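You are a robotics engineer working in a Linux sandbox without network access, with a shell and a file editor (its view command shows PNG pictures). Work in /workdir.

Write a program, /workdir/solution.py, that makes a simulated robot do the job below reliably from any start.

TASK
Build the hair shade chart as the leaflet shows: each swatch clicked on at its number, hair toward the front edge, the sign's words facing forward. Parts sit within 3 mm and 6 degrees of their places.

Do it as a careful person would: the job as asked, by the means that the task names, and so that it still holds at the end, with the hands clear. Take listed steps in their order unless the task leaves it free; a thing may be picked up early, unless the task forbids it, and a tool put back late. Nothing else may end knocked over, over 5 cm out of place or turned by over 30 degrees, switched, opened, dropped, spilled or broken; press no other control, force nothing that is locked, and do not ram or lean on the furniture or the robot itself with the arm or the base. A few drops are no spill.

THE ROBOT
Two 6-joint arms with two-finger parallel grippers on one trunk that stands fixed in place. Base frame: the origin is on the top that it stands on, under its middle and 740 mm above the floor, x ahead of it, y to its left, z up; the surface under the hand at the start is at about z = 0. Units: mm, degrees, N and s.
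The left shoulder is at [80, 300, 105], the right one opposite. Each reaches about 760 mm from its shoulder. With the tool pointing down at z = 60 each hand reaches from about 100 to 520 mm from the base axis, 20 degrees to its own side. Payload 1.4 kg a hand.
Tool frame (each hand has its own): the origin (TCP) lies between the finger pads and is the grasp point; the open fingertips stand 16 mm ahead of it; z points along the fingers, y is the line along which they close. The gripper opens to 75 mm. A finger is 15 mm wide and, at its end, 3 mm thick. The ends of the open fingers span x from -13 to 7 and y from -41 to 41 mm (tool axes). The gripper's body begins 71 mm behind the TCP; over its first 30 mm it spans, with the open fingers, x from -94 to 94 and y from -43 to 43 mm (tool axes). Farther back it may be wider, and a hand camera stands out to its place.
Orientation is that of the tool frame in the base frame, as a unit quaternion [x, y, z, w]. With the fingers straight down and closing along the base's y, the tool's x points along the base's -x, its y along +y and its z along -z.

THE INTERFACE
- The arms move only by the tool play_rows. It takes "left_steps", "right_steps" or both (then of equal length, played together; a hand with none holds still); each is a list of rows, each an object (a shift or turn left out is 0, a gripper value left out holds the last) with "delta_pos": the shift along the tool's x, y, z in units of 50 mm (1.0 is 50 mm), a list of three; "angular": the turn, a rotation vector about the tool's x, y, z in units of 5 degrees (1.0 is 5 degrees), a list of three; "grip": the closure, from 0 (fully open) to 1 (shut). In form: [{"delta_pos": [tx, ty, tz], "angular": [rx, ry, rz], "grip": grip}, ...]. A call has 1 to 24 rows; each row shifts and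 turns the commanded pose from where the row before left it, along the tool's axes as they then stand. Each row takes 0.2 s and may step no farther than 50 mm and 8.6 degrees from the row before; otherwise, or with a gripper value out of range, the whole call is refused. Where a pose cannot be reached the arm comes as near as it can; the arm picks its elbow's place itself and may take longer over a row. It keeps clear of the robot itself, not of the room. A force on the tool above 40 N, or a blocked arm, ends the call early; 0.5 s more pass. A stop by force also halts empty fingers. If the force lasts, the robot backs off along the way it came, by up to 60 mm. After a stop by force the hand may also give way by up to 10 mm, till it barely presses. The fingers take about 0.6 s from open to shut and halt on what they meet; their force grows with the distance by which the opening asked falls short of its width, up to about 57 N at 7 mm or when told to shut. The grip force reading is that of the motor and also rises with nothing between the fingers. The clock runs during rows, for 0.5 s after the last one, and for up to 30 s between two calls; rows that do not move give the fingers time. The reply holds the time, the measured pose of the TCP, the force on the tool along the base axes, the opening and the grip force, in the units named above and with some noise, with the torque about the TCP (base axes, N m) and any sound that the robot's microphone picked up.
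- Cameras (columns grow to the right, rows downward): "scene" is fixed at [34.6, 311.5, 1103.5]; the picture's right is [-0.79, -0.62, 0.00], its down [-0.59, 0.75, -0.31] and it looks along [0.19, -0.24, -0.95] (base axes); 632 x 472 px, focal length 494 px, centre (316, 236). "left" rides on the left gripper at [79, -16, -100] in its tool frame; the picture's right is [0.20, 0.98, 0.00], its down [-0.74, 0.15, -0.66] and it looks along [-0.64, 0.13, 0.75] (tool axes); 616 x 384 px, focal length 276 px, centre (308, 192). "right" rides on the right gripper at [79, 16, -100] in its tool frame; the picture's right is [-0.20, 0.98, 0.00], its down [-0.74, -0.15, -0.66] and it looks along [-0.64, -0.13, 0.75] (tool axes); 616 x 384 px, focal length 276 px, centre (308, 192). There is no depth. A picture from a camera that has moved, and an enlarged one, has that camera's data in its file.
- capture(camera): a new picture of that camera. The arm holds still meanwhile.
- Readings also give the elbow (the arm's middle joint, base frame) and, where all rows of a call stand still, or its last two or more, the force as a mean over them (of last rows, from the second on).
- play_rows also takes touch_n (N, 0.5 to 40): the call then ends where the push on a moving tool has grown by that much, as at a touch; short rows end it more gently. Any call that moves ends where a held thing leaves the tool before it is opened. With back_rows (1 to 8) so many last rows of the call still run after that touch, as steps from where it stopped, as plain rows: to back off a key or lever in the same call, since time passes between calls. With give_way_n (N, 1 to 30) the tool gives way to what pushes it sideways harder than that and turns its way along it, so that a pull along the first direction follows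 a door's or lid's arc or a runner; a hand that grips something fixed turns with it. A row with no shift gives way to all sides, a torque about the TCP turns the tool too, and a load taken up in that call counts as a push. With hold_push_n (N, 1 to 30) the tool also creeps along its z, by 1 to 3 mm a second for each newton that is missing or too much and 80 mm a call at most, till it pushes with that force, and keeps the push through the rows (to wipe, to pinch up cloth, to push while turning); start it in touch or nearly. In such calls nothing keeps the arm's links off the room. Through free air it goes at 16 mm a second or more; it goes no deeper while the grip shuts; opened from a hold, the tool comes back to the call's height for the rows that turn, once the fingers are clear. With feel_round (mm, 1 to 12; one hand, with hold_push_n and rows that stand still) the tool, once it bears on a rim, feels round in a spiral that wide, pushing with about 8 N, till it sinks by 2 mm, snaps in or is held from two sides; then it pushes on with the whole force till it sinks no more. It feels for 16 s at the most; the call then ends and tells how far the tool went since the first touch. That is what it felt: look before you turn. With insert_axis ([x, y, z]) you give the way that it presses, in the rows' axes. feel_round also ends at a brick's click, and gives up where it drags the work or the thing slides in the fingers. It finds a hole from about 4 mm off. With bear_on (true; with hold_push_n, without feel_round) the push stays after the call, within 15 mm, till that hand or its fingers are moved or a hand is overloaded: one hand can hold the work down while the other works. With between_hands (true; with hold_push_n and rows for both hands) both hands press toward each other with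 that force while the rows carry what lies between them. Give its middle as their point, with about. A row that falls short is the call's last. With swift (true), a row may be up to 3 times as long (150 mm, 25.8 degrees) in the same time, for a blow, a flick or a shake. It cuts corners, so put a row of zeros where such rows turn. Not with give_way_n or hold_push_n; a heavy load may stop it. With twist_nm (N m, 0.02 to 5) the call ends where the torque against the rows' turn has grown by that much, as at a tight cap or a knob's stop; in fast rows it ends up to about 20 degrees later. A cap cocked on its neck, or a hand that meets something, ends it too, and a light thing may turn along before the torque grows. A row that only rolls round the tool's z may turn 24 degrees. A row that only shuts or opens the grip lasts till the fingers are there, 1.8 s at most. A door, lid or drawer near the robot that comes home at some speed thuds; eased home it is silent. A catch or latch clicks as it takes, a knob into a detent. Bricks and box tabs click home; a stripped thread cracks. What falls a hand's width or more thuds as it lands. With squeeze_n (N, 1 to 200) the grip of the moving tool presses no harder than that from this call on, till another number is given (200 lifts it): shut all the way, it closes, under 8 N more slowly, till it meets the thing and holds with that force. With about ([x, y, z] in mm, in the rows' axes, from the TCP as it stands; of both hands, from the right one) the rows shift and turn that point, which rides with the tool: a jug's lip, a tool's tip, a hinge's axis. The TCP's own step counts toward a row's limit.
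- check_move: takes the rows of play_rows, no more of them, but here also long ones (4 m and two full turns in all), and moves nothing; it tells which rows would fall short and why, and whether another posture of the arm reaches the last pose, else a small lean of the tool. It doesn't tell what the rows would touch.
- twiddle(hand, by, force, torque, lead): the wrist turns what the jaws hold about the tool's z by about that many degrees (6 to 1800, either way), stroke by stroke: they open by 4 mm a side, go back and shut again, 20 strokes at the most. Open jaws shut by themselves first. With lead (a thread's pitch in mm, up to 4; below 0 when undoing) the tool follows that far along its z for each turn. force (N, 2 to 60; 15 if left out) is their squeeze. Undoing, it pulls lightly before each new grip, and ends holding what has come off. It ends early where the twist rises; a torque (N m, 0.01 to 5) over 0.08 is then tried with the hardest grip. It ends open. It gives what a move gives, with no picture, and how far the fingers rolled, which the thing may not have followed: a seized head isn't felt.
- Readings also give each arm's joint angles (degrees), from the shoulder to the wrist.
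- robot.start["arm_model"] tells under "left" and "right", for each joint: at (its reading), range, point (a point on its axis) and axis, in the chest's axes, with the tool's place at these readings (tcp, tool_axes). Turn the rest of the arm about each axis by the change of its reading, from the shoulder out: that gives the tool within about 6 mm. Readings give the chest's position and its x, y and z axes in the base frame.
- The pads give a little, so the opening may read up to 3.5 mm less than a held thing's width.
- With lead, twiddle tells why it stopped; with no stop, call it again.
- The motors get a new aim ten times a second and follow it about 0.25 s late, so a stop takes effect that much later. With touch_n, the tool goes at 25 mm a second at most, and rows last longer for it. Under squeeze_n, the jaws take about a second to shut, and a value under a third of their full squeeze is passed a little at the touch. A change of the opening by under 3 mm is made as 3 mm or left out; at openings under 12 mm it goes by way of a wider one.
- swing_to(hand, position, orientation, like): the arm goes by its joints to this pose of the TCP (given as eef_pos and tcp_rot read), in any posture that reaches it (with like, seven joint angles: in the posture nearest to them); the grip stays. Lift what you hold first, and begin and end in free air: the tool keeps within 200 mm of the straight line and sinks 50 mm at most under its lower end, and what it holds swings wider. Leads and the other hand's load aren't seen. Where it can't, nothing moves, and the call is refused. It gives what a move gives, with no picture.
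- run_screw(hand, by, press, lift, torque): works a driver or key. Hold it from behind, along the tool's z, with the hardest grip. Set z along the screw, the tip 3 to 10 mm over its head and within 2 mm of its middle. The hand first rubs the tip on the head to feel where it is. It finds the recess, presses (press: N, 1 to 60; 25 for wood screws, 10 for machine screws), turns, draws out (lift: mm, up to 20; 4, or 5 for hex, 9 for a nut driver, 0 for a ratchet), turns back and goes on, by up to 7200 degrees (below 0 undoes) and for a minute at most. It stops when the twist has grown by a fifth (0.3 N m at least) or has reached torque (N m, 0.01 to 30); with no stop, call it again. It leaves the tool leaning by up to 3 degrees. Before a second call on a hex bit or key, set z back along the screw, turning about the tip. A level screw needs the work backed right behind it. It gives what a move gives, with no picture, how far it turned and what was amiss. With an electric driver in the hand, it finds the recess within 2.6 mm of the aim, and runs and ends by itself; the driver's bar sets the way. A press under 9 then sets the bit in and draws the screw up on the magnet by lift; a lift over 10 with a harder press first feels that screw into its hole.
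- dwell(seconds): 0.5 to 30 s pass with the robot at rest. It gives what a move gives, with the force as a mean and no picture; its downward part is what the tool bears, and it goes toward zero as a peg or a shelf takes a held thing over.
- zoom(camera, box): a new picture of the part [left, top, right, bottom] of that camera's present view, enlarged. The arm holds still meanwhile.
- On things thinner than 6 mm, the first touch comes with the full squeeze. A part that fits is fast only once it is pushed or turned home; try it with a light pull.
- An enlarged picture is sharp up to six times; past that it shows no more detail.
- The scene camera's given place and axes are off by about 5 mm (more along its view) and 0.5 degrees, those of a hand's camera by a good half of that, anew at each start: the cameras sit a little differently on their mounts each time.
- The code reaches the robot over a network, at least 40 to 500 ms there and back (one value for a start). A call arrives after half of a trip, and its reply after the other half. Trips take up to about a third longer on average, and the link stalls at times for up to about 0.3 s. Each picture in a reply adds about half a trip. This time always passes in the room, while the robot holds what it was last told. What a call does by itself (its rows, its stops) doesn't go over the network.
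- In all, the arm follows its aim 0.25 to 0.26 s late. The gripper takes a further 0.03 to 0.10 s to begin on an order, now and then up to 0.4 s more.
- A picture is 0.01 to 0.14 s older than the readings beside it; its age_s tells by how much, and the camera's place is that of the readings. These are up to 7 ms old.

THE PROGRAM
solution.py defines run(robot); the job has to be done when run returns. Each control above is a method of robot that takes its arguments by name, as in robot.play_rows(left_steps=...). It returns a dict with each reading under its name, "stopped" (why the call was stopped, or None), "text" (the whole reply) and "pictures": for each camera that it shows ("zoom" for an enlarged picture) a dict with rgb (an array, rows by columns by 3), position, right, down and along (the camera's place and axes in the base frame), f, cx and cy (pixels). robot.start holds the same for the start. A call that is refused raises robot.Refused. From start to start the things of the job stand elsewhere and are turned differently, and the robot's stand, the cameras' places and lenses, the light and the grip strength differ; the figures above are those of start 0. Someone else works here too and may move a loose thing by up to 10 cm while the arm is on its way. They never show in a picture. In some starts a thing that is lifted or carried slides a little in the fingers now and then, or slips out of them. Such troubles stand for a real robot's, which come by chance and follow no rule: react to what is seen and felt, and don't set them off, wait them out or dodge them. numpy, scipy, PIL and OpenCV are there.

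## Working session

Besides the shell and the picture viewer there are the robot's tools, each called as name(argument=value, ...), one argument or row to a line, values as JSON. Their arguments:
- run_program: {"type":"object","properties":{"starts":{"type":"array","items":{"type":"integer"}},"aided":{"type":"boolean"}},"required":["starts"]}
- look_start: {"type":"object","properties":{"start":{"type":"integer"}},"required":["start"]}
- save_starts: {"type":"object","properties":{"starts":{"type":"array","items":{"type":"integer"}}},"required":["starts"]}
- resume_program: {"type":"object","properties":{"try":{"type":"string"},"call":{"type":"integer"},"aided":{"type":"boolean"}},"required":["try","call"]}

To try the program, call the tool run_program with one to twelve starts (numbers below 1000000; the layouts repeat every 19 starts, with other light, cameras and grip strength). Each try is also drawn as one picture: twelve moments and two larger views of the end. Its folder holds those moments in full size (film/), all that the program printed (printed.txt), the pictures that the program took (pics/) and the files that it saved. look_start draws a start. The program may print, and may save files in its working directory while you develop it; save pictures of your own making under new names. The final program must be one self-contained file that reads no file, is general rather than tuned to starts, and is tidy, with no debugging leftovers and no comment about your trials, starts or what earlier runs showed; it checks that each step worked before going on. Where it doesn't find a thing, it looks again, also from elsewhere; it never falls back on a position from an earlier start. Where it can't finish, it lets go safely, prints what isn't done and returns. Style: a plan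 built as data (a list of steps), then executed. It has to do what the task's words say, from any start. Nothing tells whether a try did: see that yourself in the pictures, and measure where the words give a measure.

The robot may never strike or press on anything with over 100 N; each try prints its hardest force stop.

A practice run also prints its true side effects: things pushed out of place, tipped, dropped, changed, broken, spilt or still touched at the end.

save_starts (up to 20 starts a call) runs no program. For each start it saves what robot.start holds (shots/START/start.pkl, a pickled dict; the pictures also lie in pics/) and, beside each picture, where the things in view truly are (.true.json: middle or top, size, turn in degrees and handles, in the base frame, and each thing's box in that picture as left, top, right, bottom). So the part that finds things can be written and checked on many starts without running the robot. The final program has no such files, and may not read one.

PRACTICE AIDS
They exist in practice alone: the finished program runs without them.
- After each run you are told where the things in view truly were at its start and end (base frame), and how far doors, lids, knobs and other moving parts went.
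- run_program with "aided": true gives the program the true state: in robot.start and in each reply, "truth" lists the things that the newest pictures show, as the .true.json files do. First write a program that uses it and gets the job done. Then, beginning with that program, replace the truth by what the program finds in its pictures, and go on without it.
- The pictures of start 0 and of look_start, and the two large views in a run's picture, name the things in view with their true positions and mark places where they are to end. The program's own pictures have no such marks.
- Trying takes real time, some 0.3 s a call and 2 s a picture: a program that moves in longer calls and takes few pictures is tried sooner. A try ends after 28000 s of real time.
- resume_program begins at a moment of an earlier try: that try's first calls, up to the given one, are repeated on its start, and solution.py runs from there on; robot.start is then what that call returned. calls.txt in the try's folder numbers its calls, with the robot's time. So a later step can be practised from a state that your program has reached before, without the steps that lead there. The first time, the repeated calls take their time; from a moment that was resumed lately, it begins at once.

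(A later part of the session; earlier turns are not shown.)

```bash
cd /workdir; cat src/h_eyes.py
```

```text
# ---------------------------------------------------------------- looking


def around(point, radius):
    return np.clip(point[:2] + radius * np.array([[-1], [1]]), *TABLE)


class Eyes:
    """Keeps the world up to date from the scene camera and the hands' cameras."""

    def __init__(self, link, arms, world):
        self.link, self.arms, self.world = link, arms, world
        self.levelling, self.scene = None, None

    def scene_view(self):
        """An enlarged picture of the table from the scene camera, with the arms masked."""
        view = self.link.view("scene", zoom=3)
        if self.levelling is not None:
            view.T = self.levelling @ view.T
        for arm in self.arms:
            arm.mask(view, arm.q)
        return view.around(grid(*TABLE.T, [0, 80]))

    def find(self, view, thing, area):
        """Looks for a better sighting of something that stands on the bare table."""
        seen = search(view, thing, area, Relief([]), self.world.shapes(self.world.parts), keep=15)
        note("  find", thing.name, seen.T[:3, 3], round(yaw_of(seen.T)), round(tilt_of(seen.T)), np.array([seen.paint, seen.edges, seen.shown, seen.evidence]))  #D
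        if seen.evidence > thing.evidence:
            thing.seen_at(seen)

    def find_base(self, view, area):
        base = self.world.base
        base.evidence = UNSEEN
        self.find(view, base, area)
        if base.evidence == UNSEEN:
            raise Setback("the base is not to be seen")

    def find_doubtful(self, view, area):
        """Looks for all that is in doubt: the trays first, since the parts lie on them."""
        world = self.world
        for tray, side in zip(world.trays, (330, -330)):
            place = app(world.base.T, (0, side, 0))
            if tray.evidence < 0 and area[0, 1] < place[1] < area[1, 1]:
                self.find(view, tray, around(place, 200))
        self.hunt(view, [part for part in world.parts if part in world.doubtful()], area)

    def hunt(self, view, parts, area):
        """Looks for better sightings of some parts. Each is masked for the rest of the search: the best first, the plain posts last."""
        world, floor, sightings = self.world, self.world.floor(), dict.fromkeys(parts)
        known = [part for part in world.parts if part not in parts and part.evidence >= 0]
        misleading = (Swatch, Post) if all(isinstance(part, (Post, Sign)) for part in parts) else (Swatch, Post, Sign, Leaflet)
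        view = view.without(world.shapes([thing for thing in [world.leaflet, *known] if isinstance(thing, misleading)]))
        while sightings:
            sightings = {part: seen or search(view, part, area, floor, world.shapes(known)) for part, seen in sightings.items()}
            part = max(sightings, key=lambda part: (not isinstance(part, Post), sightings[part].evidence))
            seen = sightings.pop(part)
            note("  hunt", part.name, seen.T[:3, 3], round(yaw_of(seen.T)), round(tilt_of(seen.T)), np.array([seen.paint, seen.edges, seen.marks, seen.evidence]))  #D
            if seen.evidence > part.evidence:
                part.clues = []
                part.seen_at(seen)
            if seen.evidence >= 0 and isinstance(part, misleading):
                view = view.without(world.shapes([part]))
                for other, rival in sightings.items():
                    if not view.shows(view.project(app(rival.T, other.shape.boxes.mean(2)))).all():
                        sightings[other] = None if gap(rival.T, seen.T)[0] < 100 else rival
        world.untangle()

    def review(self, view):
        """Refits the trays and loose parts of which a hand has a good view, and dismisses those that it doesn't show."""
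        world = self.world
        for thing in world.trays + world.loose():
            if thing.T is None or unit(view.T[:3, 3] - thing.T[:3, 3])[2] < 0.7 or view.shows(view.project(thing.core())).mean() < 0.6:
                continue
            standing = [part for part in world.parts if not isinstance(part, Strip) or thing in world.trays]
            seen = Sighting(view, thing, thing.T, (2, 2, 0, 0, 0, 1.5), world.shapes(standing, thing))
            note("  review", thing.name, seen.fit.twist, np.array([seen.paint, seen.edges, seen.marks, seen.shown]), thing.T[:3, 3])  #D
            if seen.score < thing.disproof and seen.shown > 0.35:
                thing.dismiss()
            elif seen.evidence > thing.evidence:
                thing.seen_at(seen)

    def confirm(self, view, thing):
        """Whether the scene camera shows a thing, or shows it as well as before. A loose thing's pose follows if it has crept."""
        seen = Sighting(view, thing, thing.T, (2, 2, 0, 0, 0, 1.5), self.world.shapes(self.world.parts, thing))
        note("  confirm", thing.name, seen.fit.twist, np.array([seen.paint, seen.edges, seen.marks]))  #D
        (T, score), thing.glimpse = thing.glimpse, (thing.T, seen.score)
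        there = seen.score > (thing.proof_seated if thing.seated else thing.proof - 0.15)
        if there and not thing.seated and max(gap(seen.T, thing.T)) > 2.5:
            thing.T = seen.T
        return there or max(gap(T, thing.T)) < 5 and seen.score > score - 0.2

    def check_chart(self, view):
        """Follows the base if it has moved, and takes back the seats of parts that aren't seen in them."""
        world, base = self.world, self.world.base
        near, far = (fit([view], world.shapes(world.chart()), base.T, (reach, reach, 0, 0, 0, turn), tries=tries)
                     for reach, turn, tries in ((3, 1, 1500), (55, 10, 40000)))
        note("  chart", near.twist, round(near.score, 2), near.count, far.twist, round(far.score, 2))  #D
        base.T = (far if far.score > near.score + 0.1 else near).move @ base.T
        for part in world.chart()[1:]:
            part.T = world.seat(part)
        for part in world.chart()[1:]:
            part.seated = self.confirm(view, part)

    def hideout(self, arm):
        """The joint angles at which an arm hides least of the table from the scene camera."""
        def hidden(q):
            view = View(self.link.robot.start["pictures"]["scene"])
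            arm.mask(view, q)
            crowded = norm(arm.chain.fk(q)[:3, 3] - view.T[:3, 3]) < 300
            return np.round(crowded - view.shows(view.project(grid(*np.linspace((170, -450), (550, 530), 25).T, [0]))).mean(), 2)

        return min(HIDEOUTS, key=hidden)

    def level(self, view):
        """Finds the base, and corrects the scene camera's height and tilt by its known size."""
        base, eye = self.world.base, shift(*view.T[:3, 3])
        self.find_base(view, TABLE)
        ray = unit((base.T - eye)[:3, 3])
        seen = max((Sighting(view, base, shift(*depth * ray) @ base.T, (2, 2, 2, 0.4, 0.4, 0.7)) for depth in range(-45, 46, 3)),
                   key=lambda seen: seen.edges)
        error = to_twist(inv(eye) @ seen.T @ inv(base.T) @ eye) * (0, 0, 1, 1, 1, 0)
        note("  level", error)  #D
        self.levelling = eye @ inv(eye @ from_twist(error))
        view.T = self.levelling @ view.T
        self.find_base(view, around(base.T[:3, 3], 130))
        self.find(view, self.world.leaflet, around(app(base.T, (265, 0, 0)), (40, 160)))

    def survey(self):
        """Finds everything from the scene camera."""
        world, view = self.world, self.scene_view()
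        (self.level if self.levelling is None else self.check_chart)(view)
        for thing in world.trays + [part for part in world.loose() if not world.in_place(part)]:
            if thing.T is not None and not self.confirm(view, thing):
                thing.evidence = min(thing.evidence, -0.05)
        self.find_doubtful(view, TABLE)
        self.scene = view.around(grid(*TABLE.T, [0]))
        snap("survey", self.scene, world.shapes())  #D

    def roughly_align(self, view, tool, doubt):
        """The tool's pose at which its camera's picture agrees best with the scene camera's."""
        rng = np.random.default_rng(0)
        uv = rng.uniform(20, view.size - 20, (1500, 2))
        P = view.onto(uv[view.shows(uv)], 10)
        P = P[app(inv(view.T), P)[:, 2] > 0]
        P[:, 2] = self.world.relief().under(P)
        P = P[(P[:, 2] < 30) & ((P[:, :2] > TABLE[0]) & (P[:, :2] < TABLE[1])).all(1) & self.scene.shows(self.scene.project(P))]
        root = np.linalg.cholesky(doubt)

        def misses(x, known, seen):
            uv = view.project(app(tool @ inv(from_twist(root @ x)) @ inv(tool), P))
            seen = view.colours(uv, seen)
            return np.r_[((seen - seen.mean(0)) / seen.std() - (known - known.mean(0)) / known.std()).ravel(), x]

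        def slopes(x, *pair):
            return np.array([misses(x + d, *pair) - misses(x - d, *pair) for d in 0.03 * np.eye(6)]).T / 0.06

        seeds = [np.zeros(6), *rng.normal(size=(300, 6))]
        for blur in (8, 4, 2):
            known, seen = (cv2.GaussianBlur(v.soft, (0, 0), blur * v.f / np.median(norm(P - v.T[:3, 3]))) for v in (self.scene, view))
            pair = self.scene.colours(self.scene.project(P), known), seen
            seeds = sorted(seeds, key=lambda x: np.abs(misses(x, *pair)).sum())[:blur // 2]
            seeds = [least_squares(misses, x, slopes, args=pair, loss="cauchy", f_scale=0.4, max_nfev=15).x for x in seeds]
        note("  rough", root @ seeds[0])  #D
        return tool @ from_twist(root @ seeds[0])

    def look(self, arm, at_chart=False):
        """Takes a picture with a hand's camera, and learns from known things in it where the hand truly is."""
        arm.fix = np.eye(4)
        view, tool, doubt = arm.view(), arm.tool, arm.correction.doubt(arm.q)
        for other in self.arms:
            if other.held and other is not arm:
                other.mask(view, other.q)
        sigma = np.sqrt(np.diag(doubt)) + (0.8, 0.8, 0.8, 0.2, 0.2, 0.2)
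        rough = norm(sigma[:3]) > 9 or norm(sigma[3:]) > 2.5
        if rough:
            tool = self.roughly_align(view, tool, doubt)
            view.T, sigma = tool @ arm.mount, np.minimum(sigma, (3, 3, 3, 0.8, 0.8, 0.8))
        behind = view.without([(arm.held.shape, tool @ arm.hold)] if arm.held else [], 3)
        landmarks = self.world.chart() if at_chart else self.world.things
        others = self.world.shapes([part for part in self.world.parts if part not in landmarks], arm.held)
        for widen in (1, 2.5):
            found = fit([behind], self.world.shapes(landmarks, arm.held), tool, widen * sigma, others, int(600 * widen ** 2), 3)
            note("  look", arm.hand, at_chart, found.twist, "sigma", widen * sigma, round(found.score, 2), found.count)  #D
            view.placed = found.score > (0.45 if rough else 0.3) + 1 / np.sqrt(found.count + 1)
            if view.placed:
                tool = inv(found.move) @ tool
                arm.correction.learn(arm.q, tool, found.cov)
                arm.fix = inv(arm.correction.tool(arm.q)) @ tool
                break
        view.T = arm.tool @ arm.mount
        return view

    def examine(self, view, thing):
        """Refines a loose thing's pose from a hand's view, or finds it nearby. It may prove to be another of its kind."""
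        world, floor, believed = self.world, self.world.floor(), thing.T
        record("lying", self, view, thing)  #D
        outline = app(believed, thing.shape.corners)
        sink, lean = (0.8, 1) if np.ptp(np.r_[floor.under(outline), floor.under(outline, 4)]) < 1 else (2.5, 3)
        sigma, others = np.array([2.5, 2.5, sink, lean, lean, 2.5]), world.shapes([world.base] + world.parts, thing)
        thing.evidence = UNSEEN
        for widen, sharp in ((1, 0.56), (2.2, 0.7)):
            seen = Sighting(view, thing, believed, widen * sigma, others, tries=int(1000 * widen))
            note("  lying", thing.name, seen.fit.twist, np.array([seen.paint, seen.edges, seen.marks]))  #D
            if seen.edges + 0.25 * seen.evidence > sharp:
                kin = [part for part in world.loose() if type(part) is type(thing)]
                likest = max(kin, key=lambda part: sum(seen.looks_like(part)) + 0.15 * (part is thing))
                likest.seen_at(seen)
                likest.evidence = 0
                break
        else:
            thing.dismiss()
        snap("lying", view, world.shapes(without=thing), [(thing.shape, seen.T)])  #D
        if thing.small and (thing.evidence < 0 or gap(believed, seen.T)[0] > 5):
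            self.hunt(view, [thing], around(believed[:3, 3], 130))
        if thing.evidence == UNSEEN:
            thing.lose()
        if thing.evidence < 0:
            raise Setback("it is not where it seemed to be")

    def in_hand(self, view, arm, held_up=False):
        """Refines how the held thing sits between the fingers. If it looks amiss or is held up, it may have slid down or swung."""
        thing, tool = arm.held, arm.tool
        record("held", self, view, thing, arm)  #D
        T, axes = tool @ arm.first_hold, tool @ shift(*PINCH)

        def merit(slid):
            x, y, z = (slid.T @ inv(T) @ axes - axes)[:3, 3]
            return slid.score - 0.06 * max(0, norm([x, y, max(z, 0)]) - 2)

        seen = Sighting(view, thing, T, (1.5, 0.5, 1, 0.4, 1, 0.4), axes=axes)
        note("  in hand", thing.name, seen.fit.twist, np.array([seen.paint, seen.edges, seen.marks]))  #D
        if held_up or seen.edges < 0.62:
            slid = max((Sighting(view, thing, shift(z=-z) @ T, (3, 0.5, 4, 0.5, 10, 0.5), axes=axes, tries=1000) for z in (0, 8, 18)),
                       key=merit)
            note("  slid?", thing.name, to_twist(inv(axes) @ slid.T @ inv(T) @ axes), np.array([slid.paint, slid.edges, slid.marks]))  #D
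            if merit(slid) > seen.score + (0.15 if thing.small else 0.09):
                seen, arm.first_hold = slid, inv(tool) @ slid.T
                note("  SLID")  #D
        snap("held", view, self.world.shapes(without=thing), [(thing.shape, seen.T)])  #D
        if seen.edges < 0.35:
            raise Setback("it is not seen between the fingers")
        arm.hold = inv(tool) @ seen.T
        spy(arm, "held")  #D
```

```bash
cd /workdir; cat src/i_job.py
```

```text
# ---------------------------------------------------------------- the job

LOOKOUTS = np.array([(30, -10, 75, 80, 90, 90), (50, 25, 75, 70, 100, -50), (45, 5, 100, 62, 90, 30),
                     (0, -25, 90, 80, 90, 90), (-15, 5, 60, 80, 90, 90)], float)
PRESS_FORCES, SETBACK_EFFORT = (24, 33), 3


class Builder:
    def __init__(self, robot, parts):
        self.link, self.world = Link(robot), World(parts)
        self.arms = [Arm(self.link, hand) for hand in ("left", "right")]
        self.eyes = Eyes(self.link, self.arms, self.world)
        self.stale = self.upset = False

    # Moving about

    def sweep(self, arm, goal, width=None):
        """Moves an arm to some joint angles, over whatever is in the way."""
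        arm.anchor()
        arm.fix = np.eye(4)
        corners = route(arm, goal, self.world.relief(arm.held), width or arm.width)
        arm.play([*arm.paced(corners, 0.7 if arm.held else 1), goal], width)

    def clear_away(self, but=None):
        for arm in self.arms:
            if arm is not but and arm.q[0] > REST[0] + 5:
                self.sweep(arm, REST)

    def travel(self, arm, T, width=None):
        self.clear_away(but=arm)
        arm.fix = np.eye(4)
        self.sweep(arm, arm.angles(T), width)

    # Looking

    def survey(self):
        """Swings both arms out of the scene camera's sight and finds everything."""
        aside = np.r_[-90, REST[1:]]
        for arm in self.arms:
            self.sweep(arm, aside)
            arm.play(arm.paced([self.eyes.hideout(arm)], 1))
        try:
            self.eyes.survey()
        finally:
            for arm in self.arms:
                arm.play(arm.paced([aside, REST], 1))
                arm.anchored = None
        self.stale = False

    def look_around(self, wanted):
        """Looks from the hands, from one lookout after the other, for as long as more is wanted."""
        for arm, q in itertools.product(reversed(self.arms), LOOKOUTS):
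            if wanted():
                self.clear_away(but=arm)
                self.sweep(arm, q, 75)
                view = self.eyes.look(arm)
                snap("cal", view, self.world.shapes())  #D
                if view.placed:
                    self.eyes.review(view)
                if view.placed and self.world.doubtful() and view.T[2, 3] > 300:
                    self.eyes.find_doubtful(arm.view(zoom=1.875), around(view.T[:3, 3], 340))

    def get_ready(self):
        """Finds everything. Looking from all lookouts also teaches where the hands truly are."""
        self.survey()
        self.look_around(lambda: True)
        self.look_around(self.world.doubtful)
        for arm in self.arms:
            arm.heed_stops()
        sign = self.world.parts[-1]
        if sign.T is not None:
            self.world.holder = [(HOLDER, shift(z=-sign.T[2, 3]) @ sign.T)]

    def sight(self, arm, held_up=False):
        """Where the held part is over the chart, by a fresh picture."""
        view = self.eyes.look(arm, at_chart=True)
        if not view.placed:
            raise Setback("the chart is not where it was")
        self.eyes.in_hand(view, arm, held_up)

    # Handling a part

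    def approach(self, thing, move):
        """Hovers over a thing and tells whether it lies as the move expects."""
        expected, tool = thing.T, thing.T @ move.grip
        self.travel(move.arm, shift(z=headroom(thing, thing.T, tool)) @ tool, max(move.width + 13, 45))
        self.eyes.examine(self.eyes.look(move.arm), thing)
        return max(gap(expected, thing.T)) < 8

    def close_on(self, thing, move):
        """Shuts the fingers on a thing, which comes square between them."""
        arm = move.arm
        arm.grip(0)
        note("  width", arm.width)  #D
        if not max(move.width - 5.5, 1.5) < arm.width < move.width + 2:
            raise Setback("the fingers missed it")
        hold, pinch, axis = inv(arm.tool) @ thing.T, app(move.grip, PINCH), np.abs(move.grip[:3, 1]).argmax()
        squared = rotv(np.cross(hold[:3, axis] * np.sign(hold[1, axis]), (0, 1, 0))) @ hold[:3, :3]
        arm.hold = arm.first_hold = pose(squared, app(hold, pinch) * (1, 0, 1) - squared @ pinch)
        arm.held, arm.taken_at = thing, thing.refuge(move.width)
        thing.clicked = False
        spy(arm, "grip")  #D

    def pick(self, thing, move):
        """Takes a thing and lifts it. For the edges of a flat one, the fingertips go right down."""
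        arm, T, relief = move.arm, thing.T @ move.grip, self.world.relief(thing)
        T[2, 3] += max(0, 3.2 - relief.clearance(app(T, finger_points(move.width + 2)), 0))
        arm.settle(shift(z=headroom(thing, thing.T, T) - 10) @ T, T, width=move.width + 13)
        if gap(arm.tool, T)[0] > 2:
            arm.settle(T)
        if move.width == EDGE_TO_EDGE:
            arm.play(arm.shaken(arm.angles(shift(z=-5.5) @ T))[2:])
        self.close_on(thing, move)
        lifted = shift(z=np.clip(8 - relief.clearance(app(thing.T, thing.shape.corners), 0), HOVER, 65)) @ arm.tool
        arm.play(arm.straight([lifted, shift(-thing.berth * move.final) @ lifted], 0.25))

    def let_go(self, arm, rest=None):
        """Opens the fingers with the arm relaxed, and lifts them clear. The part comes to lie as high and level as its rest."""
        thing, rise = arm.held, HOVER
        if thing:
            thing.T, arm.held = arm.tool @ arm.hold, None
            if rest is not None:
                thing.T = pose(rest[:3, :3], np.r_[thing.T[:2, 3], rest[2, 3]])
            rise = headroom(thing, thing.T, arm.tool)
        arm.play([arm.q] * 3, min(arm.width + 13, 75))
        arm.glide(shift(z=rise) @ arm.tool)

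    def put_down(self, thing, move):
        arm = move.arm
        self.travel(arm, shift(z=20) @ move.target @ inv(arm.hold))
        self.eyes.in_hand(self.eyes.look(arm), arm)
        arm.play(arm.straight([shift(z=z) @ move.target @ inv(arm.hold) for z in (12, -2)], 0.2))
        self.let_go(arm, move.target)

    def pass_on(self, thing, move):
        """Holds a thing out for the other hand, which takes it on to its seat. Whichever hand ends up empty draws back."""
        giver, taker, grip = move.arm, move.then.arm, move.then.grip
        self.travel(giver, move.target @ inv(giver.hold))
        self.eyes.in_hand(self.eyes.look(giver), giver)
        thing.T = giver.tool @ giver.hold
        self.sweep(taker, taker.angles(thing.T @ grip @ shift(z=-STAND_OFF)), 35)
        try:
            for z in (-35, 0):
                self.eyes.examine(self.eyes.look(taker), thing)
                taker.settle(thing.T @ grip @ shift(z=z - 25), thing.T @ grip @ shift(z=z))
            self.close_on(thing, move.then)
            giver.held = None
        finally:
            empty, width = (taker, 35) if giver.held else (giver, 75)
            empty.anchor()
            empty.play([empty.q] * 3, width)
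            empty.glide(empty.tool @ shift(z=-45))
        self.insert(thing, move.then)

    def aim(self, arm, entry, start):
        """Brings the held part to the start of its way in."""
        lifted, tool = shift(z=max(0, -arm.misses(entry.probes, start)[:, 2].min())) @ arm.tool, start @ inv(arm.hold)
        arm.settle(lifted, shift(-entry.in_front) @ tool, tool)
        self.sight(arm, held_up=arm.misses(entry.probes, start)[:, 2].min() > 4)
        for _ in range(4):
            miss, tool = arm.misses(entry.probes, start), start @ inv(arm.hold)
            note("  aim", miss)  #D
            if miss[:, 2].min() > 4:
                arm.glide(shift(-entry.in_front, 0, 3) @ arm.tool)
                arm.glide(shift(-entry.in_front) @ tool)
            elif (np.abs(miss[:, :2]) < entry.within).all():
                break
            arm.settle(tool)

    def lead(self, arm, entry, way):
        """Leads the held part through some poses, and tells how far above its seat it ends."""
        way = way @ inv(arm.hold)
        arm.play([*arm.straight(way, entry.speed), *arm.shaken(arm.angles(way[-1]))[2:]])
        note("  DOWN", arm.misses(entry.probes, self.world.seat(arm.held)), arm.reading("wrist_force"))  #D
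        return arm.misses(entry.probes, self.world.seat(arm.held))[:, 2].max()

    def enter(self, arm, entry):
        """Leads the held part along its way in, again and again till it has gone in."""
        for nudge in entry.nudges:
            base = self.world.base.T @ shift(*nudge)
            self.aim(arm, entry, base @ entry.start)
            if all(self.lead(arm, entry, base @ way) < height for way, height in entry.legs):
                return
        raise Setback("it does not go in")

    def insert(self, thing, move):
        arm = move.arm
        self.travel(arm, self.world.way_in(thing)[0] @ inv(arm.hold))
        self.sight(arm)
        self.enter(arm, thing.entry)
        self.let_go(arm)
        thing.T = move.target
        self.eyes.examine(self.eyes.look(arm, at_chart=True), thing)
        note("  RESULT", thing.name, to_twist(inv(move.target) @ thing.T))  #D

    def press_home(self, thing, move):
        """Presses on a swatch's clip with the shut fingertips till it is heard to click."""
        arm, R = move.arm, (self.world.seat(thing) @ move.grip)[:3, :3]
        tip, top = np.array([1 - np.clip(30 * R[2, 0], -3, 3), 0, 16]), app(self.world.seat(thing), (0, 0, thing.shape.hi[2]))
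        above, touching, clear = (pose(R, top + (0, 0, z) - R @ tip) for z in (5, -2.5, 18))
        for force in PRESS_FORCES:
            arm.settle(above, width=0)
            pressing = arm.angles(touching) + np.outer([0.15, 0.4, 0.7, 0.92, 1, 1, 0.7, 0.35, 0.1], arm.push(np.array([0, 0, -force]), top))
            arm.play([*arm.straight([touching], 0.1), *pressing, *map(arm.angles, (touching, above, clear))])
            note("  pressed", force, thing.clicked)  #D
            if thing.clicked:
                return

    def take_back(self, arm):
        """Returns what a hand still holds to where it was taken. Tried for a second time, it leaves that undone."""
        thing, origin, arm.taken_at = arm.held, arm.taken_at, None
        arm.grip(0)
        if arm.width < 1.5:
            arm.held = None
            thing.lose()
        elif origin is not None:
            arm.glide(shift(z=max(0, 95 - app(arm.tool @ arm.hold, thing.shape.corners)[:, 2].min())) @ arm.tool)
            self.travel(arm, shift(z=HOVER) @ origin @ inv(arm.hold))
            self.eyes.look(arm)
            arm.glide(origin @ inv(arm.hold), 0.15)
            self.let_go(arm, origin)

    def recover(self):
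        """After a setback, brings both hands into free air and empty."""
        for arm in self.arms if self.upset else ():
            arm.anchor()
            if arm.held:
                self.take_back(arm)
            if arm.held or self.world.relief().clearance(app(arm.tool, finger_points(arm.width)), 10) < 5:
                self.let_go(arm)
        self.upset = False

    def take_stock(self):
        self.recover()
        if self.stale:
            self.survey()

    # Following the plan

    def choose_move(self, thing):
        checkpoint(self, thing.name)  #D
        if thing.T is None or thing.blunders:
            self.look_around(lambda: thing.evidence < 0)
        if thing.T is None:
            raise Setback("it is not to be seen")
        move = clearing_move(self.world, self.arms, thing) or onward_move(self.world, self.arms, thing)
        if move is None:
            raise Setback("no hand can take it")
        note(" move", move.arm.hand, round(move.cost, 2), move.final, "ASIDE " + move.thing.name if move.thing is not thing else "", move.target[:3, 3], round(yaw_of(move.target)), round(tilt_of(move.target)), "grip", move.grip[:3, 2], app(move.grip, PINCH))  #D
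        return move

    def make(self, thing, move):
        if not self.approach(thing, move):
            return
        if not self.world.in_place(thing) or thing.stuck and not thing.clicked:
            self.pick(thing, move)
            (self.insert if move.final else self.pass_on if move.then else self.put_down)(thing, move)
        if self.world.in_place(thing):
            if thing.clicks and not thing.clicked:
                self.press_home(thing, move)
            thing.T, thing.stuck = self.world.seat(thing), thing.clicks and not thing.clicked
            thing.seated = not thing.stuck

    def advance(self, thing):
        """Takes a part one move nearer to its seat. Till it is through, the move counts as one that went wrong."""
        move = self.choose_move(thing)
        self.link.work = move.thing
        move.thing.blunders.append(move)
        self.make(move.thing, move)
        move.thing.blunders.pop()

    def attempt(self, action, *arguments):
        try:
            action(*arguments)
            return True
        except Setback as trouble:
            print("Setback:", trouble)
            note("SETBACK", trouble)  #D
            self.upset = self.stale = True
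            return False

    def carry_out(self, plan, patience):
        """Always works on the plan's first part that isn't in its seat. After each step or setback, everything is looked over."""
        while any(self.attempt(self.take_stock) for _ in range(3)):
            due = [(step, part) for step in plan for part in step.parts
                   if not part.seated and part.effort < patience and all(need.seated for need in step.needs)]
            if not due:
                return
            step, part = due[0]
            part.effort += 1 if self.attempt(self.advance, part) else SETBACK_EFFORT
            self.stale |= all(part.seated for part in step.parts)

    def finish(self):
        """Leaves both hands empty and clear."""
        for action in (self.recover, self.recover, self.clear_away):
            self.attempt(action)


Step = collections.namedtuple("Step", "parts needs")


def make_plan():
    """The leaflet's steps in their order: the parts to fit, and those that must be in place for it."""
    strips, posts = {row: Strip(row) for row in CHART}, [Post("left post", 1), Post("right post", -1)]
    return [Step(list(strips.values()), needs=[]),
            *(Step([Swatch(row, column) for column in range(len(COLUMNS))], needs=[strips[row]]) for row in CHART),
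            Step(posts, needs=[]),
            Step([Sign("sign")], needs=posts)]


def run(robot):
    plan = make_plan()
    builder = Builder(robot, [part for step in plan for part in step.parts])
    builder.plan = plan  #D
    if any(builder.attempt(builder.get_ready) for _ in range(2)):
        for patience in (13, 28):
            builder.carry_out(plan, patience)
    builder.finish()
    undone = [part.name for part in builder.world.loose()]
    print("Not done: " + ", ".join(undone) if undone else "The shade chart is built.")
    checkpoint(builder, "end")  #D
```

```bash
cd /workdir; cat src/c_view.py src/e_find.py
```

```text
# ---------------------------------------------------------------- pictures and edge fitting


def tones(rgb):
    """Lightness and two colour differences, on a log scale."""
    return np.log(rgb + 0.08) @ np.float32([[1 / 3, 1, 0], [1 / 3, -1, -1], [1 / 3, 0, 1]])


class View:
    """One picture with its camera's pose T and a mask of what the robot itself covers."""

    BINS = 8

    def __init__(self, pic):
        self.rgb = np.ascontiguousarray(pic["rgb"], np.uint8)
        self.f, self.c = float(pic["f"]), np.array([pic["cx"], pic["cy"]], float) - 0.5
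        U, _, V = np.linalg.svd(np.c_[pic["right"], pic["down"], pic["along"]])
        self.T = pose(U @ V, pic["position"])
        self.size = np.array(self.rgb.shape[1::-1])
        self.covered = np.zeros(self.rgb.shape[:2], np.uint8)
        self.soft = cv2.GaussianBlur(self.rgb.astype(np.float32), (0, 0), 0.7)
        bright = self.soft[::4, ::4].reshape(-1, 3)
        bright = bright[(bright.min(1) > 0.8 * bright.max(1)) & (bright.min(1) > 60) & (bright.max(1) < 250)]
        cast = np.median(bright / bright.mean(1, keepdims=True), 0) if len(bright) else np.ones(3)
        self.white = (cast * np.clip(np.percentile(self.soft[::4, ::4].min(2), 97), 180, 245)).astype(np.float32)
        self._edge_maps, self._likeness = None, {}

    def around(self, P, border=40):
        """The part of this view that shows some points."""
        uv = self.project(P)
        u0, v0 = np.clip(uv.min(0) - border, 0, self.size - 20).astype(int)
        u1, v1 = np.clip(uv.max(0) + border, (u0 + 20, v0 + 20), self.size).astype(int)
        part = copy.copy(self)
        part.rgb, part.soft, part.covered = (a[v0:v1, u0:u1].copy() for a in (self.rgb, self.soft, self.covered))
        part.c, part.size = self.c - (u0, v0), np.array([u1 - u0, v1 - v0])
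        part._edge_maps, part._likeness = None, {}
        return part

    def without(self, parts, grow=0):
        """This view with some (shape, pose) pairs masked."""
        rest = copy.copy(self)
        rest.covered = self.covered.copy()
        for shape, T in parts:
            for box in shape.boxes:
                rest.cover(app(T, grid(*box)), grow)
        return rest

    def project(self, P):
        Q = app(inv(self.T), P)
        return Q[..., :2] / np.maximum(Q[..., 2:], 5) * self.f + self.c

    def onto(self, uv, z):
        """Where pixels meet the level plane at height z."""
        uv = (np.asarray(uv, float) - self.c) / self.f
        d = np.concatenate([uv, np.ones_like(uv[..., :1])], -1) @ self.T[:3, :3].T
        return self.T[:3, 3] + d * (z - self.T[2, 3]) / d[..., 2:]

    def shows(self, uv, border=3):
        inside = ((uv > border) & (uv < self.size - 1 - border)).all(-1)
        ij = np.clip(np.rint(uv), 0, self.size - 1).astype(int)
        return inside & (self.covered[ij[..., 1], ij[..., 0]] == 0)

    def cover(self, P, grow=3):
        """Masks the convex hull of some points."""
        if app(inv(self.T), P)[:, 2].max() > 0:
            hull = cv2.convexHull(np.clip(self.project(P), -2e4, 2e4).astype(np.int32))
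            cv2.fillConvexPoly(self.covered, hull, 1)
            cv2.polylines(self.covered, [hull], True, 1, max(1, int(2 * grow)))

    def colours(self, uv, image=None):
        image = self.soft if image is None else image
        flat = np.clip(uv, -1e4, 1e4).astype(np.float32).reshape(-1, 2)
        count = len(flat)
        flat = np.resize(flat, (count // 1000 + 1, 1000, 2))
        out = cv2.remap(image, flat, None, cv2.INTER_LINEAR, borderMode=cv2.BORDER_REPLICATE)
        return out.reshape((-1,) + image.shape[2:])[:count].reshape(uv.shape[:-1] + image.shape[2:])

    def likeness(self, colour, scale):
        """How much each pixel looks like a colour, from 0 to 255. The scale is in pixels a millimetre.

        The colour of a small thing counts for less where it fills a wide area.
        """
        if colour not in self._likeness:
            pattern = {INK: self.inkiness, PAPER: self.paleness}.get(colour)
            like = pattern(scale) if pattern else cv2.GaussianBlur(self.tint(colour), (0, 0), 1.2 * scale)
            if colour not in (INK, PAPER, GOLD, WHITE, SLATE, GREEN):
                like *= np.minimum(1, 1.15 - cv2.blur(like, (int(70 * scale) + 1,) * 2))
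            self._likeness[colour] = np.uint8(255 * like)
        return self._likeness[colour]

    def inkiness(self, scale):
        """How much fine dark print on a light ground there is round each pixel."""
        grey = (self.soft / self.white).max(2)
        stroke, patch = (cv2.getStructuringElement(cv2.MORPH_ELLIPSE, (2 * int(r * scale) + 3,) * 2) for r in (1.8, 5.5))
        paper = cv2.morphologyEx(grey, cv2.MORPH_CLOSE, stroke)
        broad = cv2.morphologyEx(paper, cv2.MORPH_OPEN, patch) > 0.6
        return np.minimum(1, 12 * cv2.GaussianBlur(np.maximum(paper - grey - 0.03, 0) * broad, (0, 0), 2.5 * scale))

    def paleness(self, scale):
        """How much each pixel belongs to a light patch of a few fingers' width."""
        patch, ground = (cv2.morphologyEx(self.soft.min(2), cv2.MORPH_OPEN, np.ones((2 * int(r * scale) + 1,) * 2)) for r in (6, 38))
        return np.clip(0.2 + (patch - ground) / 20, 0, 1) * self.tint(WHITE)

    def tint(self, colour):
        """How near each pixel is to a colour. Gold mirrors its surroundings, so only its hue counts."""
        if "tones" not in self._likeness:
            self._likeness["tones"] = tones(self.soft / self.white)
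        seen = self._likeness["tones"]
        if colour == GOLD:
            red, yellow = seen[..., 1], -seen[..., 2]
            return np.clip((yellow - 0.05 - 1.3 * np.abs(red - 0.25 * yellow + 0.03)) / 0.13, 0, 1)
        light, a, b = tones(np.float32(colour))
        strength, hue = np.hypot(a, b), np.degrees(np.arctan2(b, a))
        spread = (0.3 + 0.15 * min(strength, 1), 0.06 + 0.36 * strength, 0.05 + 0.15 * strength)
        miss = (seen - np.float32([light, a, b])) @ np.float32(Rx(hue) / spread)
        return 1 / (1 + np.einsum("ijk,ijk->ij", miss, miss) / 6) ** 3

    def faces(self, T, points, normal):
        """How well (0 to 1) some points on a face of a part can be seen."""
        slant = unit(app(inv(T), self.T[:3, 3]) - points.mean(0)) @ normal
        return np.clip(4 * slant - 0.4, 0, 1) * self.shows(self.project(app(T, points))).mean()

    def reads(self, T, points, normal, darkness):
        """How well a face shows a print."""
        uv, weight = self.project(app(T, points)), self.faces(T, points, normal)
        seen = self.shows(uv)
        if weight < 0.2:
            return 0.0
        grey, darkness = self.colours(uv[seen]).mean(1), darkness[seen]
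        return weight * (unit(grey.mean() - grey) @ unit(darkness - darkness.mean()) - 0.3)

    def is_blank(self, T, points, normal):
        """How even a face is, from -1 to 1."""
        uv, weight = self.project(app(T, points)), self.faces(T, points, normal)
        return 0.0 if weight < 0.2 else weight * max(-1, 1 - 12 * np.log(self.colours(uv[self.shows(uv)]) + 15).std(0).max())

    def contrast(self, T, points, normal, aside):
        """How well some points of a face stand out from those on both sides of them."""
        mid, left, right = (np.log(self.colours(self.project(app(T, points + s * np.array(aside)))) + 15) for s in (0, 1, -1))
        step = np.median(np.minimum(norm(mid - left), norm(mid - right)) - 0.5 * norm(left - right))
        return self.faces(T, points, normal) * (np.clip(step / 0.5, 0, 1) - 0.3)

    def edge_maps(self):
        """For each direction, every pixel's distance to the nearest edge of that direction, in quarter pixels."""
        if self._edge_maps is None:
            image = 12 * np.sqrt(cv2.GaussianBlur(self.soft, (0, 0), 0.9) + 12)
            gx, gy = cv2.Sobel(image, cv2.CV_32F, 1, 0), cv2.Sobel(image, cv2.CV_32F, 0, 1)
            best = (gx ** 2 + gy ** 2).argmax(2)[..., None]
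            gx, gy = (np.take_along_axis(g, best, 2)[..., 0] for g in (gx, gy))
            thin = cv2.Canny((8 * gx).astype(np.int16), (8 * gy).astype(np.int16), 90, 170, L2gradient=True) > 0
            angle = np.arctan2(gy, gx) / np.pi * self.BINS
            half = self.BINS / 2
            blank = (np.uint8(~(thin & (np.abs((angle - k + half) % self.BINS - half) < 1.1))) for k in range(self.BINS))
            self._edge_maps = np.stack([cv2.convertScaleAbs(cv2.distanceTransform(b, cv2.DIST_L2, 3), alpha=4) for b in blank])
        return self._edge_maps

    def edge_gaps(self, uv, normal):
        """How far each pixel is from an edge that runs across its normal."""
        bins = np.rint(np.arctan2(normal[..., 1], normal[..., 0]) / np.pi * self.BINS).astype(int) % self.BINS
        ij = np.clip(np.rint(uv), 0, self.size - 1).astype(int)
        return self.edge_maps()[bins, ij[..., 1], ij[..., 0]] / 4

    def outline(self, parts, blockers=()):
        """Edge points and directions of (shape, pose) pairs that nothing hides."""
        eye, found = self.T[:3, 3], []
        for shape, T in parts:
            P, D, Q = shape.outline(app(inv(T), eye))
            found.append(np.c_[app(T, P), D @ T[:3, :3].T, app(T, Q)])
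        E = np.vstack(found)
        E = E[(np.abs(self.project(E[:, :3]) - self.size / 2) < self.size / 2 + 60).all(1)]
        for group, grow in ((parts, 0.0), (blockers, 1.5)):
            for shape, T in group:
                E = E[~shape.hides(app(inv(T), eye), app(inv(T), E[:, 6:]), grow)]
        return E[:, :3], E[:, 3:6]

    def normals(self, P, D):
        uv = self.project(P)
        along = unit(self.project(P + 0.1 * D) - uv)
        return uv, along[..., ::-1] * [-1, 1]

    def crossings(self, uv, normal, reach):
        """Offsets and strengths (0 to 1) of the edges met along each point's normal."""
        steps = np.arange(-reach - 2, reach + 3.0)
        along = normal[:, ::-1] * [1, -1]
        at = (uv[:, None, None] + steps[:, None, None] * normal[:, None, None]
              + np.array([-1.5, 0, 1.5])[:, None] * along[:, None, None])
        profile = self.colours(at).mean(2)
        slope = norm(profile[:, 2:] - profile[:, :-2])
        a, b, c = slope[:, :-2], slope[:, 1:-1], slope[:, 2:]
        peak = (b > a) & (b >= c)
        offset = steps[2:-2] + np.where(peak, 0.5 * (a - c) / np.minimum(a - 2 * b + c, -1e-6), 0)
        level = b ** 2 / (profile[:, 2:-2].mean(2) + 12)
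        return offset, peak * (level > 0.25) * level / (level + 1.5)


class Fit:
    """How far some parts must be moved (a world motion) to lie on the edges of the pictures."""

    def __init__(self, move, twist, score, count, cov):
        self.move, self.twist, self.score, self.count, self.cov = move, twist, score, count, cov


def refine(views, outlines, frame, sigma, twist, widths=(4.0, 2.5, 1.5, 1.0, 0.8)):
    """Draws outlines onto edges. The twist is taken in the frame and held near zero by sigma."""
    prior, back = np.diag(1 / np.maximum(sigma, 1e-3) ** 2), inv(frame)
    twist, H, hits, count = np.array(twist, float), prior, 0.0, 0
    for width in widths:
        move, rows = frame @ from_twist(twist) @ back, []
        centre = app(move, frame[:3, 3])
        for view, (P, D) in zip(views, outlines):
            P = app(move, P)
            uv, normal = view.normals(P, D @ move[:3, :3].T)
            ok = view.shows(uv)
            if ok.sum() < 4:
                continue
            P, uv, normal = P[ok], uv[ok], normal[ok]
            Q = app(inv(view.T), P)
            pull = np.c_[normal, -(normal * Q[:, :2]).sum(1) / Q[:, 2]] * view.f / Q[:, 2:] @ view.T[:3, :3].T
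            J = np.c_[pull @ frame[:3, :3], np.radians(np.cross(P - centre, pull) @ frame[:3, :3])]
            rows.append((J, np.maximum(width, (norm(D[ok]) - 1) * view.f / Q[:, 2]), *view.crossings(uv, normal, int(2.5 * width + 2))))
        if not rows:
            return Fit(np.eye(4), np.zeros(6), 0.0, 0, np.linalg.inv(prior))
        J, slack, offset, strength = (np.concatenate(column) for column in zip(*rows))
        step, index = np.zeros(6), np.arange(len(J))
        for _ in range(4):
            miss = offset - (J @ step)[:, None]
            weight = strength * np.exp(-0.5 * (miss / slack[:, None]) ** 2)
            pick = weight.argmax(1)
            w = weight[index, pick] / (1.5 * slack) ** 2
            H = J.T @ (J * w[:, None]) + prior
            step = np.linalg.solve(H, J.T @ (w * offset[index, pick]) - prior @ twist)
        twist += step
        hits, count = weight[index, pick].sum(), len(J)
    return Fit(frame @ from_twist(twist) @ back, twist, hits / max(count, 1), count, np.linalg.inv(H))


def fit(views, parts, frame, sigma, blockers=(), tries=1500, keep=6):
    """Searches the motions that sigma allows for the one that best lays the parts on the edges."""
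    sigma, back = np.array(sigma, float), inv(frame)
    outlines = [view.outline(parts, blockers) for view in views]
    rng = np.random.default_rng(0)
    probes = []
    for view, (P, D) in zip(views, outlines):
        uv, normal = view.normals(P, D)
        some = rng.permutation(np.flatnonzero(view.shows(uv)))[:160]
        probes.append((view, app(back, P[some]), normal[some]))

    def rate(twists, width):
        turns = Rotation.from_rotvec(twists[:, 3:], degrees=True).as_matrix()
        total = np.zeros(len(twists))
        for view, P, normal in probes:
            uv = view.project(app(frame, P @ turns.transpose(0, 2, 1) + twists[:, None, :3]))
            total += np.where(view.shows(uv), np.maximum(0, 1 - view.edge_gaps(uv, normal) / width), 0.2).sum(1)
        return total

    seeds = [np.zeros(6)]
    if tries:
        twists = rng.normal(size=(tries, 6)) * sigma
        marks = np.concatenate([rate(some, 10) for some in np.array_split(twists, tries // 2000 + 1)])
        twists = twists[np.argsort(-marks)[:3 * keep]]
        for spread, width in ((0.4, 8), (0.25, 6), (0.15, 4)):
            brood = twists[:, None] + spread * sigma * rng.normal(size=(len(twists), 30, 6))
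            brood[:, 0] = twists
            marks = rate(brood.reshape(-1, 6), width).reshape(len(twists), -1)
            twists = brood[np.arange(len(twists)), marks.argmax(1)][np.argsort(-marks.max(1))]
        seeds += list(twists[:keep])
    fits = [refine(views, outlines, frame, sigma, seed) for seed in seeds]
    most = max(f.count for f in fits)
    best = max(fits, key=lambda f: (f.score * f.count + 0.25 * (most - f.count)) / max(most, 1)
               - 0.002 * ((f.twist / np.maximum(sigma, 1e-3)) ** 2).sum())
    moved = [(shape, best.move @ T) for shape, T in parts]
    outlines = [(app(inv(best.move), P), D @ best.move[:3, :3])
                for P, D in (view.outline(moved, blockers) for view in views)]
    return refine(views, outlines, frame, sigma, best.twist, (2.0, 1.2, 0.8, 0.8))


def stitch(whole, tiles, scale):
    """Joins enlarged pictures of one camera into a single large one, in the tones of the whole picture."""
    height, width = (int(n * scale) for n in whole["rgb"].shape[:2])
    coarse = cv2.resize(np.asarray(whole["rgb"], np.uint8), (width, height), interpolation=cv2.INTER_CUBIC)
    out = dict(whole, rgb=coarse.copy(), f=whole["f"] * scale, cx=whole["cx"] * scale, cy=whole["cy"] * scale)
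    for pic in tiles:
        k = out["f"] / pic["f"]
        M = np.array([[k, 0, out["cx"] - 0.5 - k * (pic["cx"] - 3.5)], [0, k, out["cy"] - 0.5 - k * (pic["cy"] - 3.5)]])
        rgb = np.asarray(pic["rgb"], np.uint8)[3:-3, 3:-3]
        same = cv2.warpAffine(coarse, M, rgb.shape[1::-1], flags=cv2.WARP_INVERSE_MAP, borderMode=cv2.BORDER_REPLICATE)
        wanted, found = (cv2.blur(cv2.blur(np.float32(image), (81, 81)), (81, 81)) + 1 for image in (same, rgb))
        cv2.warpAffine(np.uint8(np.clip(rgb * wanted / found, 0, 255)), M, (width, height), out["rgb"], borderMode=cv2.BORDER_TRANSPARENT)
    return out



# ---------------------------------------------------------------- finding things

TABLE = np.array([[70, -600], [660, 680]])


class Relief:
    """The height of the table and of some (shape, pose) pairs on it, in cells of a millimetre."""

    ORIGIN, SIZE = np.array([-100, -700]), np.array([900, 1450])

    def __init__(self, parts):
        heights = np.zeros(self.SIZE, np.float32)
        for shape, T in parts:
            for box in shape.boxes:
                corners = app(T, grid(*box))
                cells = corners[:, :2] - self.ORIGIN
                lo = np.clip(cells.min(0), 0, self.SIZE - 1).astype(int)
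                hi = np.clip(cells.max(0) + 2, lo + 1, self.SIZE).astype(int)
                mask = np.zeros(hi - lo, np.uint8)
                cv2.fillConvexPoly(mask, cv2.convexHull(np.rint(cells - lo)[:, ::-1].astype(np.int32)), 1)
                x, y = np.ogrid[lo[0]:hi[0], lo[1]:hi[1]]
                top = np.full(mask.shape, corners[:, 2].max())
                for n in (T[:3, :3] * np.sign(T[2, :3])).T[np.abs(T[2, :3]) > 0.3]:
                    top = np.minimum(top, ((corners @ n).max() - n[:2] @ self.ORIGIN - n[0] * x - n[1] * y) / n[2])
                heights[x, y] = np.maximum(heights[x, y], top * mask)
        self.maps = {0: (10 * heights).astype(np.int16)}

    def under(self, P, margin=0):
        """The greatest height within a margin of each point."""
        if margin not in self.maps:
            self.maps[margin] = cv2.dilate(self.maps[0], cv2.getStructuringElement(cv2.MORPH_ELLIPSE, (2 * margin + 1,) * 2))
        ij = np.clip(P[..., :2] - self.ORIGIN + 0.5, 0, self.SIZE - 1).astype(int)
        return self.maps[margin][ij[..., 0], ij[..., 1]] / 10

    def clearance(self, P, margin):
        return (P[..., 2] - self.under(P, margin)).min(-1)


def rested(thing, T, floor, eye):
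    """The poses in which a level thing, seen from an eye, may be at rest on what lies under it: level, or tipped over an edge."""
    centre = app(T, thing.middle)
    P = app(T, grid(*np.linspace(thing.shape.lo + 1e-3, thing.shape.hi - 1e-3, 9).T))
    P = P[P[:, 2] < P[:, 2].min() + 0.1]
    ground = floor.under(centre[:2] + 0.92 * (P[:, :2] - centre[:2]))
    planes = [(z, 0, 0) for z in (ground.max(), *floor.under(centre[:2] + grid([-5, 5], [-5, 5])))]
    if np.ptp(ground) > 1:
        planes.append(linprog([1, 0, 0], -np.c_[np.ones(len(P)), P[:, :2] - centre[:2]], -ground,
                              bounds=[(None, None)] + [(-0.4, 0.4)] * 2).x)
    foot, ray = np.r_[centre[:2], P[0, 2]], (eye - centre) / (eye - centre)[2]
    return [shift(*(z - foot[2]) * ray) @ turned_about(foot, rotv([dy, -dx, 0])) @ T
            for z, dx, dy in np.unique(np.round(planes, 3), axis=0)]


def is_borne(thing, T, floor):
    """Whether a thing neither sinks into what lies under it, nor hangs in the air, nor would tip over."""
    P = app(T, np.vstack([coat(box, 0, 5)[:, :3] for box in thing.shape.boxes]))
    inward, air = 2 * unit((P.mean(0) - P) * (1, 1, 0)), P[:, 2] - floor.under(P, 1)
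    footing = cv2.convexHull(np.float32(P[air < max(air.min(), 0) + 1.5, :2]))
    steady = cv2.pointPolygonTest(footing, app(T, thing.middle)[:2].tolist(), True) > -3
    return steady and floor.clearance(P + inward, 0) > -2 and air.min() < 3


def paint_scores(view, thing, R, p):
    """How well the colours of a picture agree with each of many poses."""
    scale = view.f / norm(p.mean(0) - view.T[:3, 3])
    toward = (unit(view.T[:3, 3] - p)[:, None] @ R)[:, 0]
    total = 0
    for colour, points in thing.paint:
        uv = view.project(points[:, :3] @ R.transpose(0, 2, 1) + p[:, None])
        like = np.where(view.shows(uv, 0), view.colours(uv, view.likeness(colour, scale)) / 255, 0.25)
        weight = np.maximum(toward @ points[:, 3:].T, 0) * np.maximum(R[:, 2] @ points[:, 3:].T, 0.35)
        total += np.sqrt(((like * weight).sum(1) + 0.004) / (weight.sum(1) + 0.01))
    return (total / len(thing.paint)) ** 2


def edge_scores(view, shape, R, p, slack):
    """How near to edges of the picture a shape's own come in each of many poses. The slack is in millimetres."""
    P, D, N1, N2, _ = np.split(np.random.default_rng(0).permutation(shape.edges)[:70], [3, 6, 9, 12], axis=1)
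    uv, ahead = (view.project(Q @ R.transpose(0, 2, 1) + p[:, None]) for Q in (P, P + D))
    toward = (unit(view.T[:3, 3] - p)[:, None] @ R)[:, 0]
    width = 1.5 + slack * view.f / norm(view.T[:3, 3] - p)[:, None]
    near = np.maximum(0, 1 - view.edge_gaps(uv, (ahead - uv)[..., ::-1] * [-1, 1]) / width)
    weight = np.maximum(toward @ N1.T, toward @ N2.T) > 0
    return (np.where(view.shows(uv), near, 0.15) * weight).sum(1) / (weight.sum(1) + 1)


def guesses(view, thing, area, stance, floor, keep):
    """Level poses within an area at which the picture has a thing's colours and edges, the best first."""
    rng = np.random.default_rng(0)
    lift, centre = -(thing.shape.corners @ stance[2]).min(), thing.shape.boxes[0].mean(1)
    reach = norm(thing.shape.hi - thing.shape.lo) / 2
    stride = 2 + 0.08 * reach

    def poses(X):
        R = Rotation.from_rotvec(np.outer(X[:, 2], UP), degrees=True).as_matrix() @ stance
        return R, np.c_[X[:, :2] - (R @ centre)[:, :2], lift + floor.under(X)]

    def best_apart(X, scores, count):
        kept = []
        for _ in range(count):
            kept.append(X[scores.argmax()])
            dx, dy, turn = (X - kept[-1]).T
            away = np.hypot(dx, dy)
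            scores = scores - 0.015 * (away < reach) - 3 * ((away < 1.5 * stride) & (np.cos(np.radians(turn)) > 0.94))
        return np.array(kept)

    def proposals(colour, points, count):
        chance = (view.colours(spots, view.likeness(colour, scale)) / 255) ** 4 * view.shows(spots) + 1e-15
        uv = spots[rng.choice(len(spots), count, p=chance / chance.sum())]
        X = np.c_[view.onto(uv, 15)[:, :2], rng.uniform(-1, 1, count) * thing.swivel]
        R, p = poses(X)
        point = (R @ points[rng.integers(len(points), size=count), :3, None])[:, :, 0] + p
        X[:, :2] = np.clip(X[:, :2] + (view.onto(uv, point[:, 2:]) - point)[:, :2], *area)
        return X

    spots = view.project(np.c_[rng.uniform(*area, (100000, 2)), np.full(100000, 15)])
    scale = view.f / norm(np.r_[area.mean(0), 0] - view.T[:3, 3])
    telling = [(colour, points) for colour, points in thing.paint if (points[:, 3:] @ stance[2]).max() > -0.5][:2]
    X = np.vstack([proposals(colour, points, 8000 // len(telling)) for colour, points in telling])
    scores = paint_scores(view, thing, *poses(X))
    for spread, parents in ((1, 16), (0.6, 12), (0.4, 6), (0.25, 3), (0.12, 2)):
        X = best_apart(X, scores, parents * keep)
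        noise = rng.normal(size=(len(X), 40, 3)) * (stride, stride, np.degrees(stride / reach))
        X = np.vstack([X, (X[:, None] + spread * noise).reshape(-1, 3)])
        R, p = poses(X)
        scores = paint_scores(view, thing, R, p) + edge_scores(view, thing.shape, R, p, 0.6 * spread * stride)
    return [pose(R, p) for R, p in zip(*poses(best_apart(X, scores, keep)))]


class Sighting:
    """A thing's pose as fitted to a view, with the evidence of colours, edges and fine detail."""

    def __init__(self, view, thing, T, sigma, blockers=(), axes=None, tries=300):
        border = 3 * max(sigma[:3]) * view.f / norm(T[:3, 3] - view.T[:3, 3]) + 15
        self.view = view.around(app(T, thing.shape.corners), border)
        frame = pose(None, app(T, thing.shape.boxes[0].mean(1))) if axes is None else axes
        self.fit = fit([self.view], [(thing.shape, T)], frame, sigma, blockers, tries, 3)
        self.T, self.edges = self.fit.move @ T, self.fit.score
        self.paint, self.marks = self.looks_like(thing)
        self.score = self.paint + self.edges + 0.5 * self.marks
        eye = view.T[:3, 3]
        self.shown = self.fit.count / (1 + len(thing.shape.outline(app(inv(self.T), eye))[0]))
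        belied = sum(norm(app(self.T, thing.middle) - point) < 12 and norm(eye - source) < 40 for point, source in thing.mirages)
        self.evidence = self.score - thing.proof - 0.4 * belied - 2 * max(0, 0.25 - self.shown)

    def looks_like(self, thing):
        return (paint_scores(self.view, thing, self.T[None, :3, :3], self.T[None, :3, 3])[0],
                max(thing.marks(self.view, self.T @ twin) for twin in thing.twins()))


def search(view, thing, area, floor, blockers=(), keep=6):
    """The likeliest sighting of a thing within an area."""
    found, loose = [], 1.5 + 0.012 * norm(thing.shape.hi - thing.shape.lo)

    def consider(T, sigma, tries=300, doubt=0.0):
        seen = Sighting(view, thing, T, sigma, blockers, tries=tries)
        seen.evidence -= doubt + (0.15 if thing.pinches and not is_borne(thing, seen.T, floor) else 0)
        found.append(seen)
        found.sort(key=lambda seen: -seen.evidence)

    for tried, stance in enumerate(thing.stances, 1):
        for guess in guesses(view, thing, area, stance, floor, keep):
            for T in rested(thing, guess, floor, view.T[:3, 3]) if thing.pinches else [guess]:
                consider(T, (loose, loose, 0, 0, 0, 18 / loose), doubt=0.1 * (tried > thing.usual))
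            if found[0].evidence > 0.35:
                break
        if tried >= thing.usual and found[0].evidence > 0.25:
            return found[0]
    for T in [seen.T for seen in found[:3]] + [thing.T] if thing.pinches else ():
        if T is not None:
            consider(T, (3, 3, 2, *[24 / loose] * 3), 2000, 0.1)
    return found[0]
```

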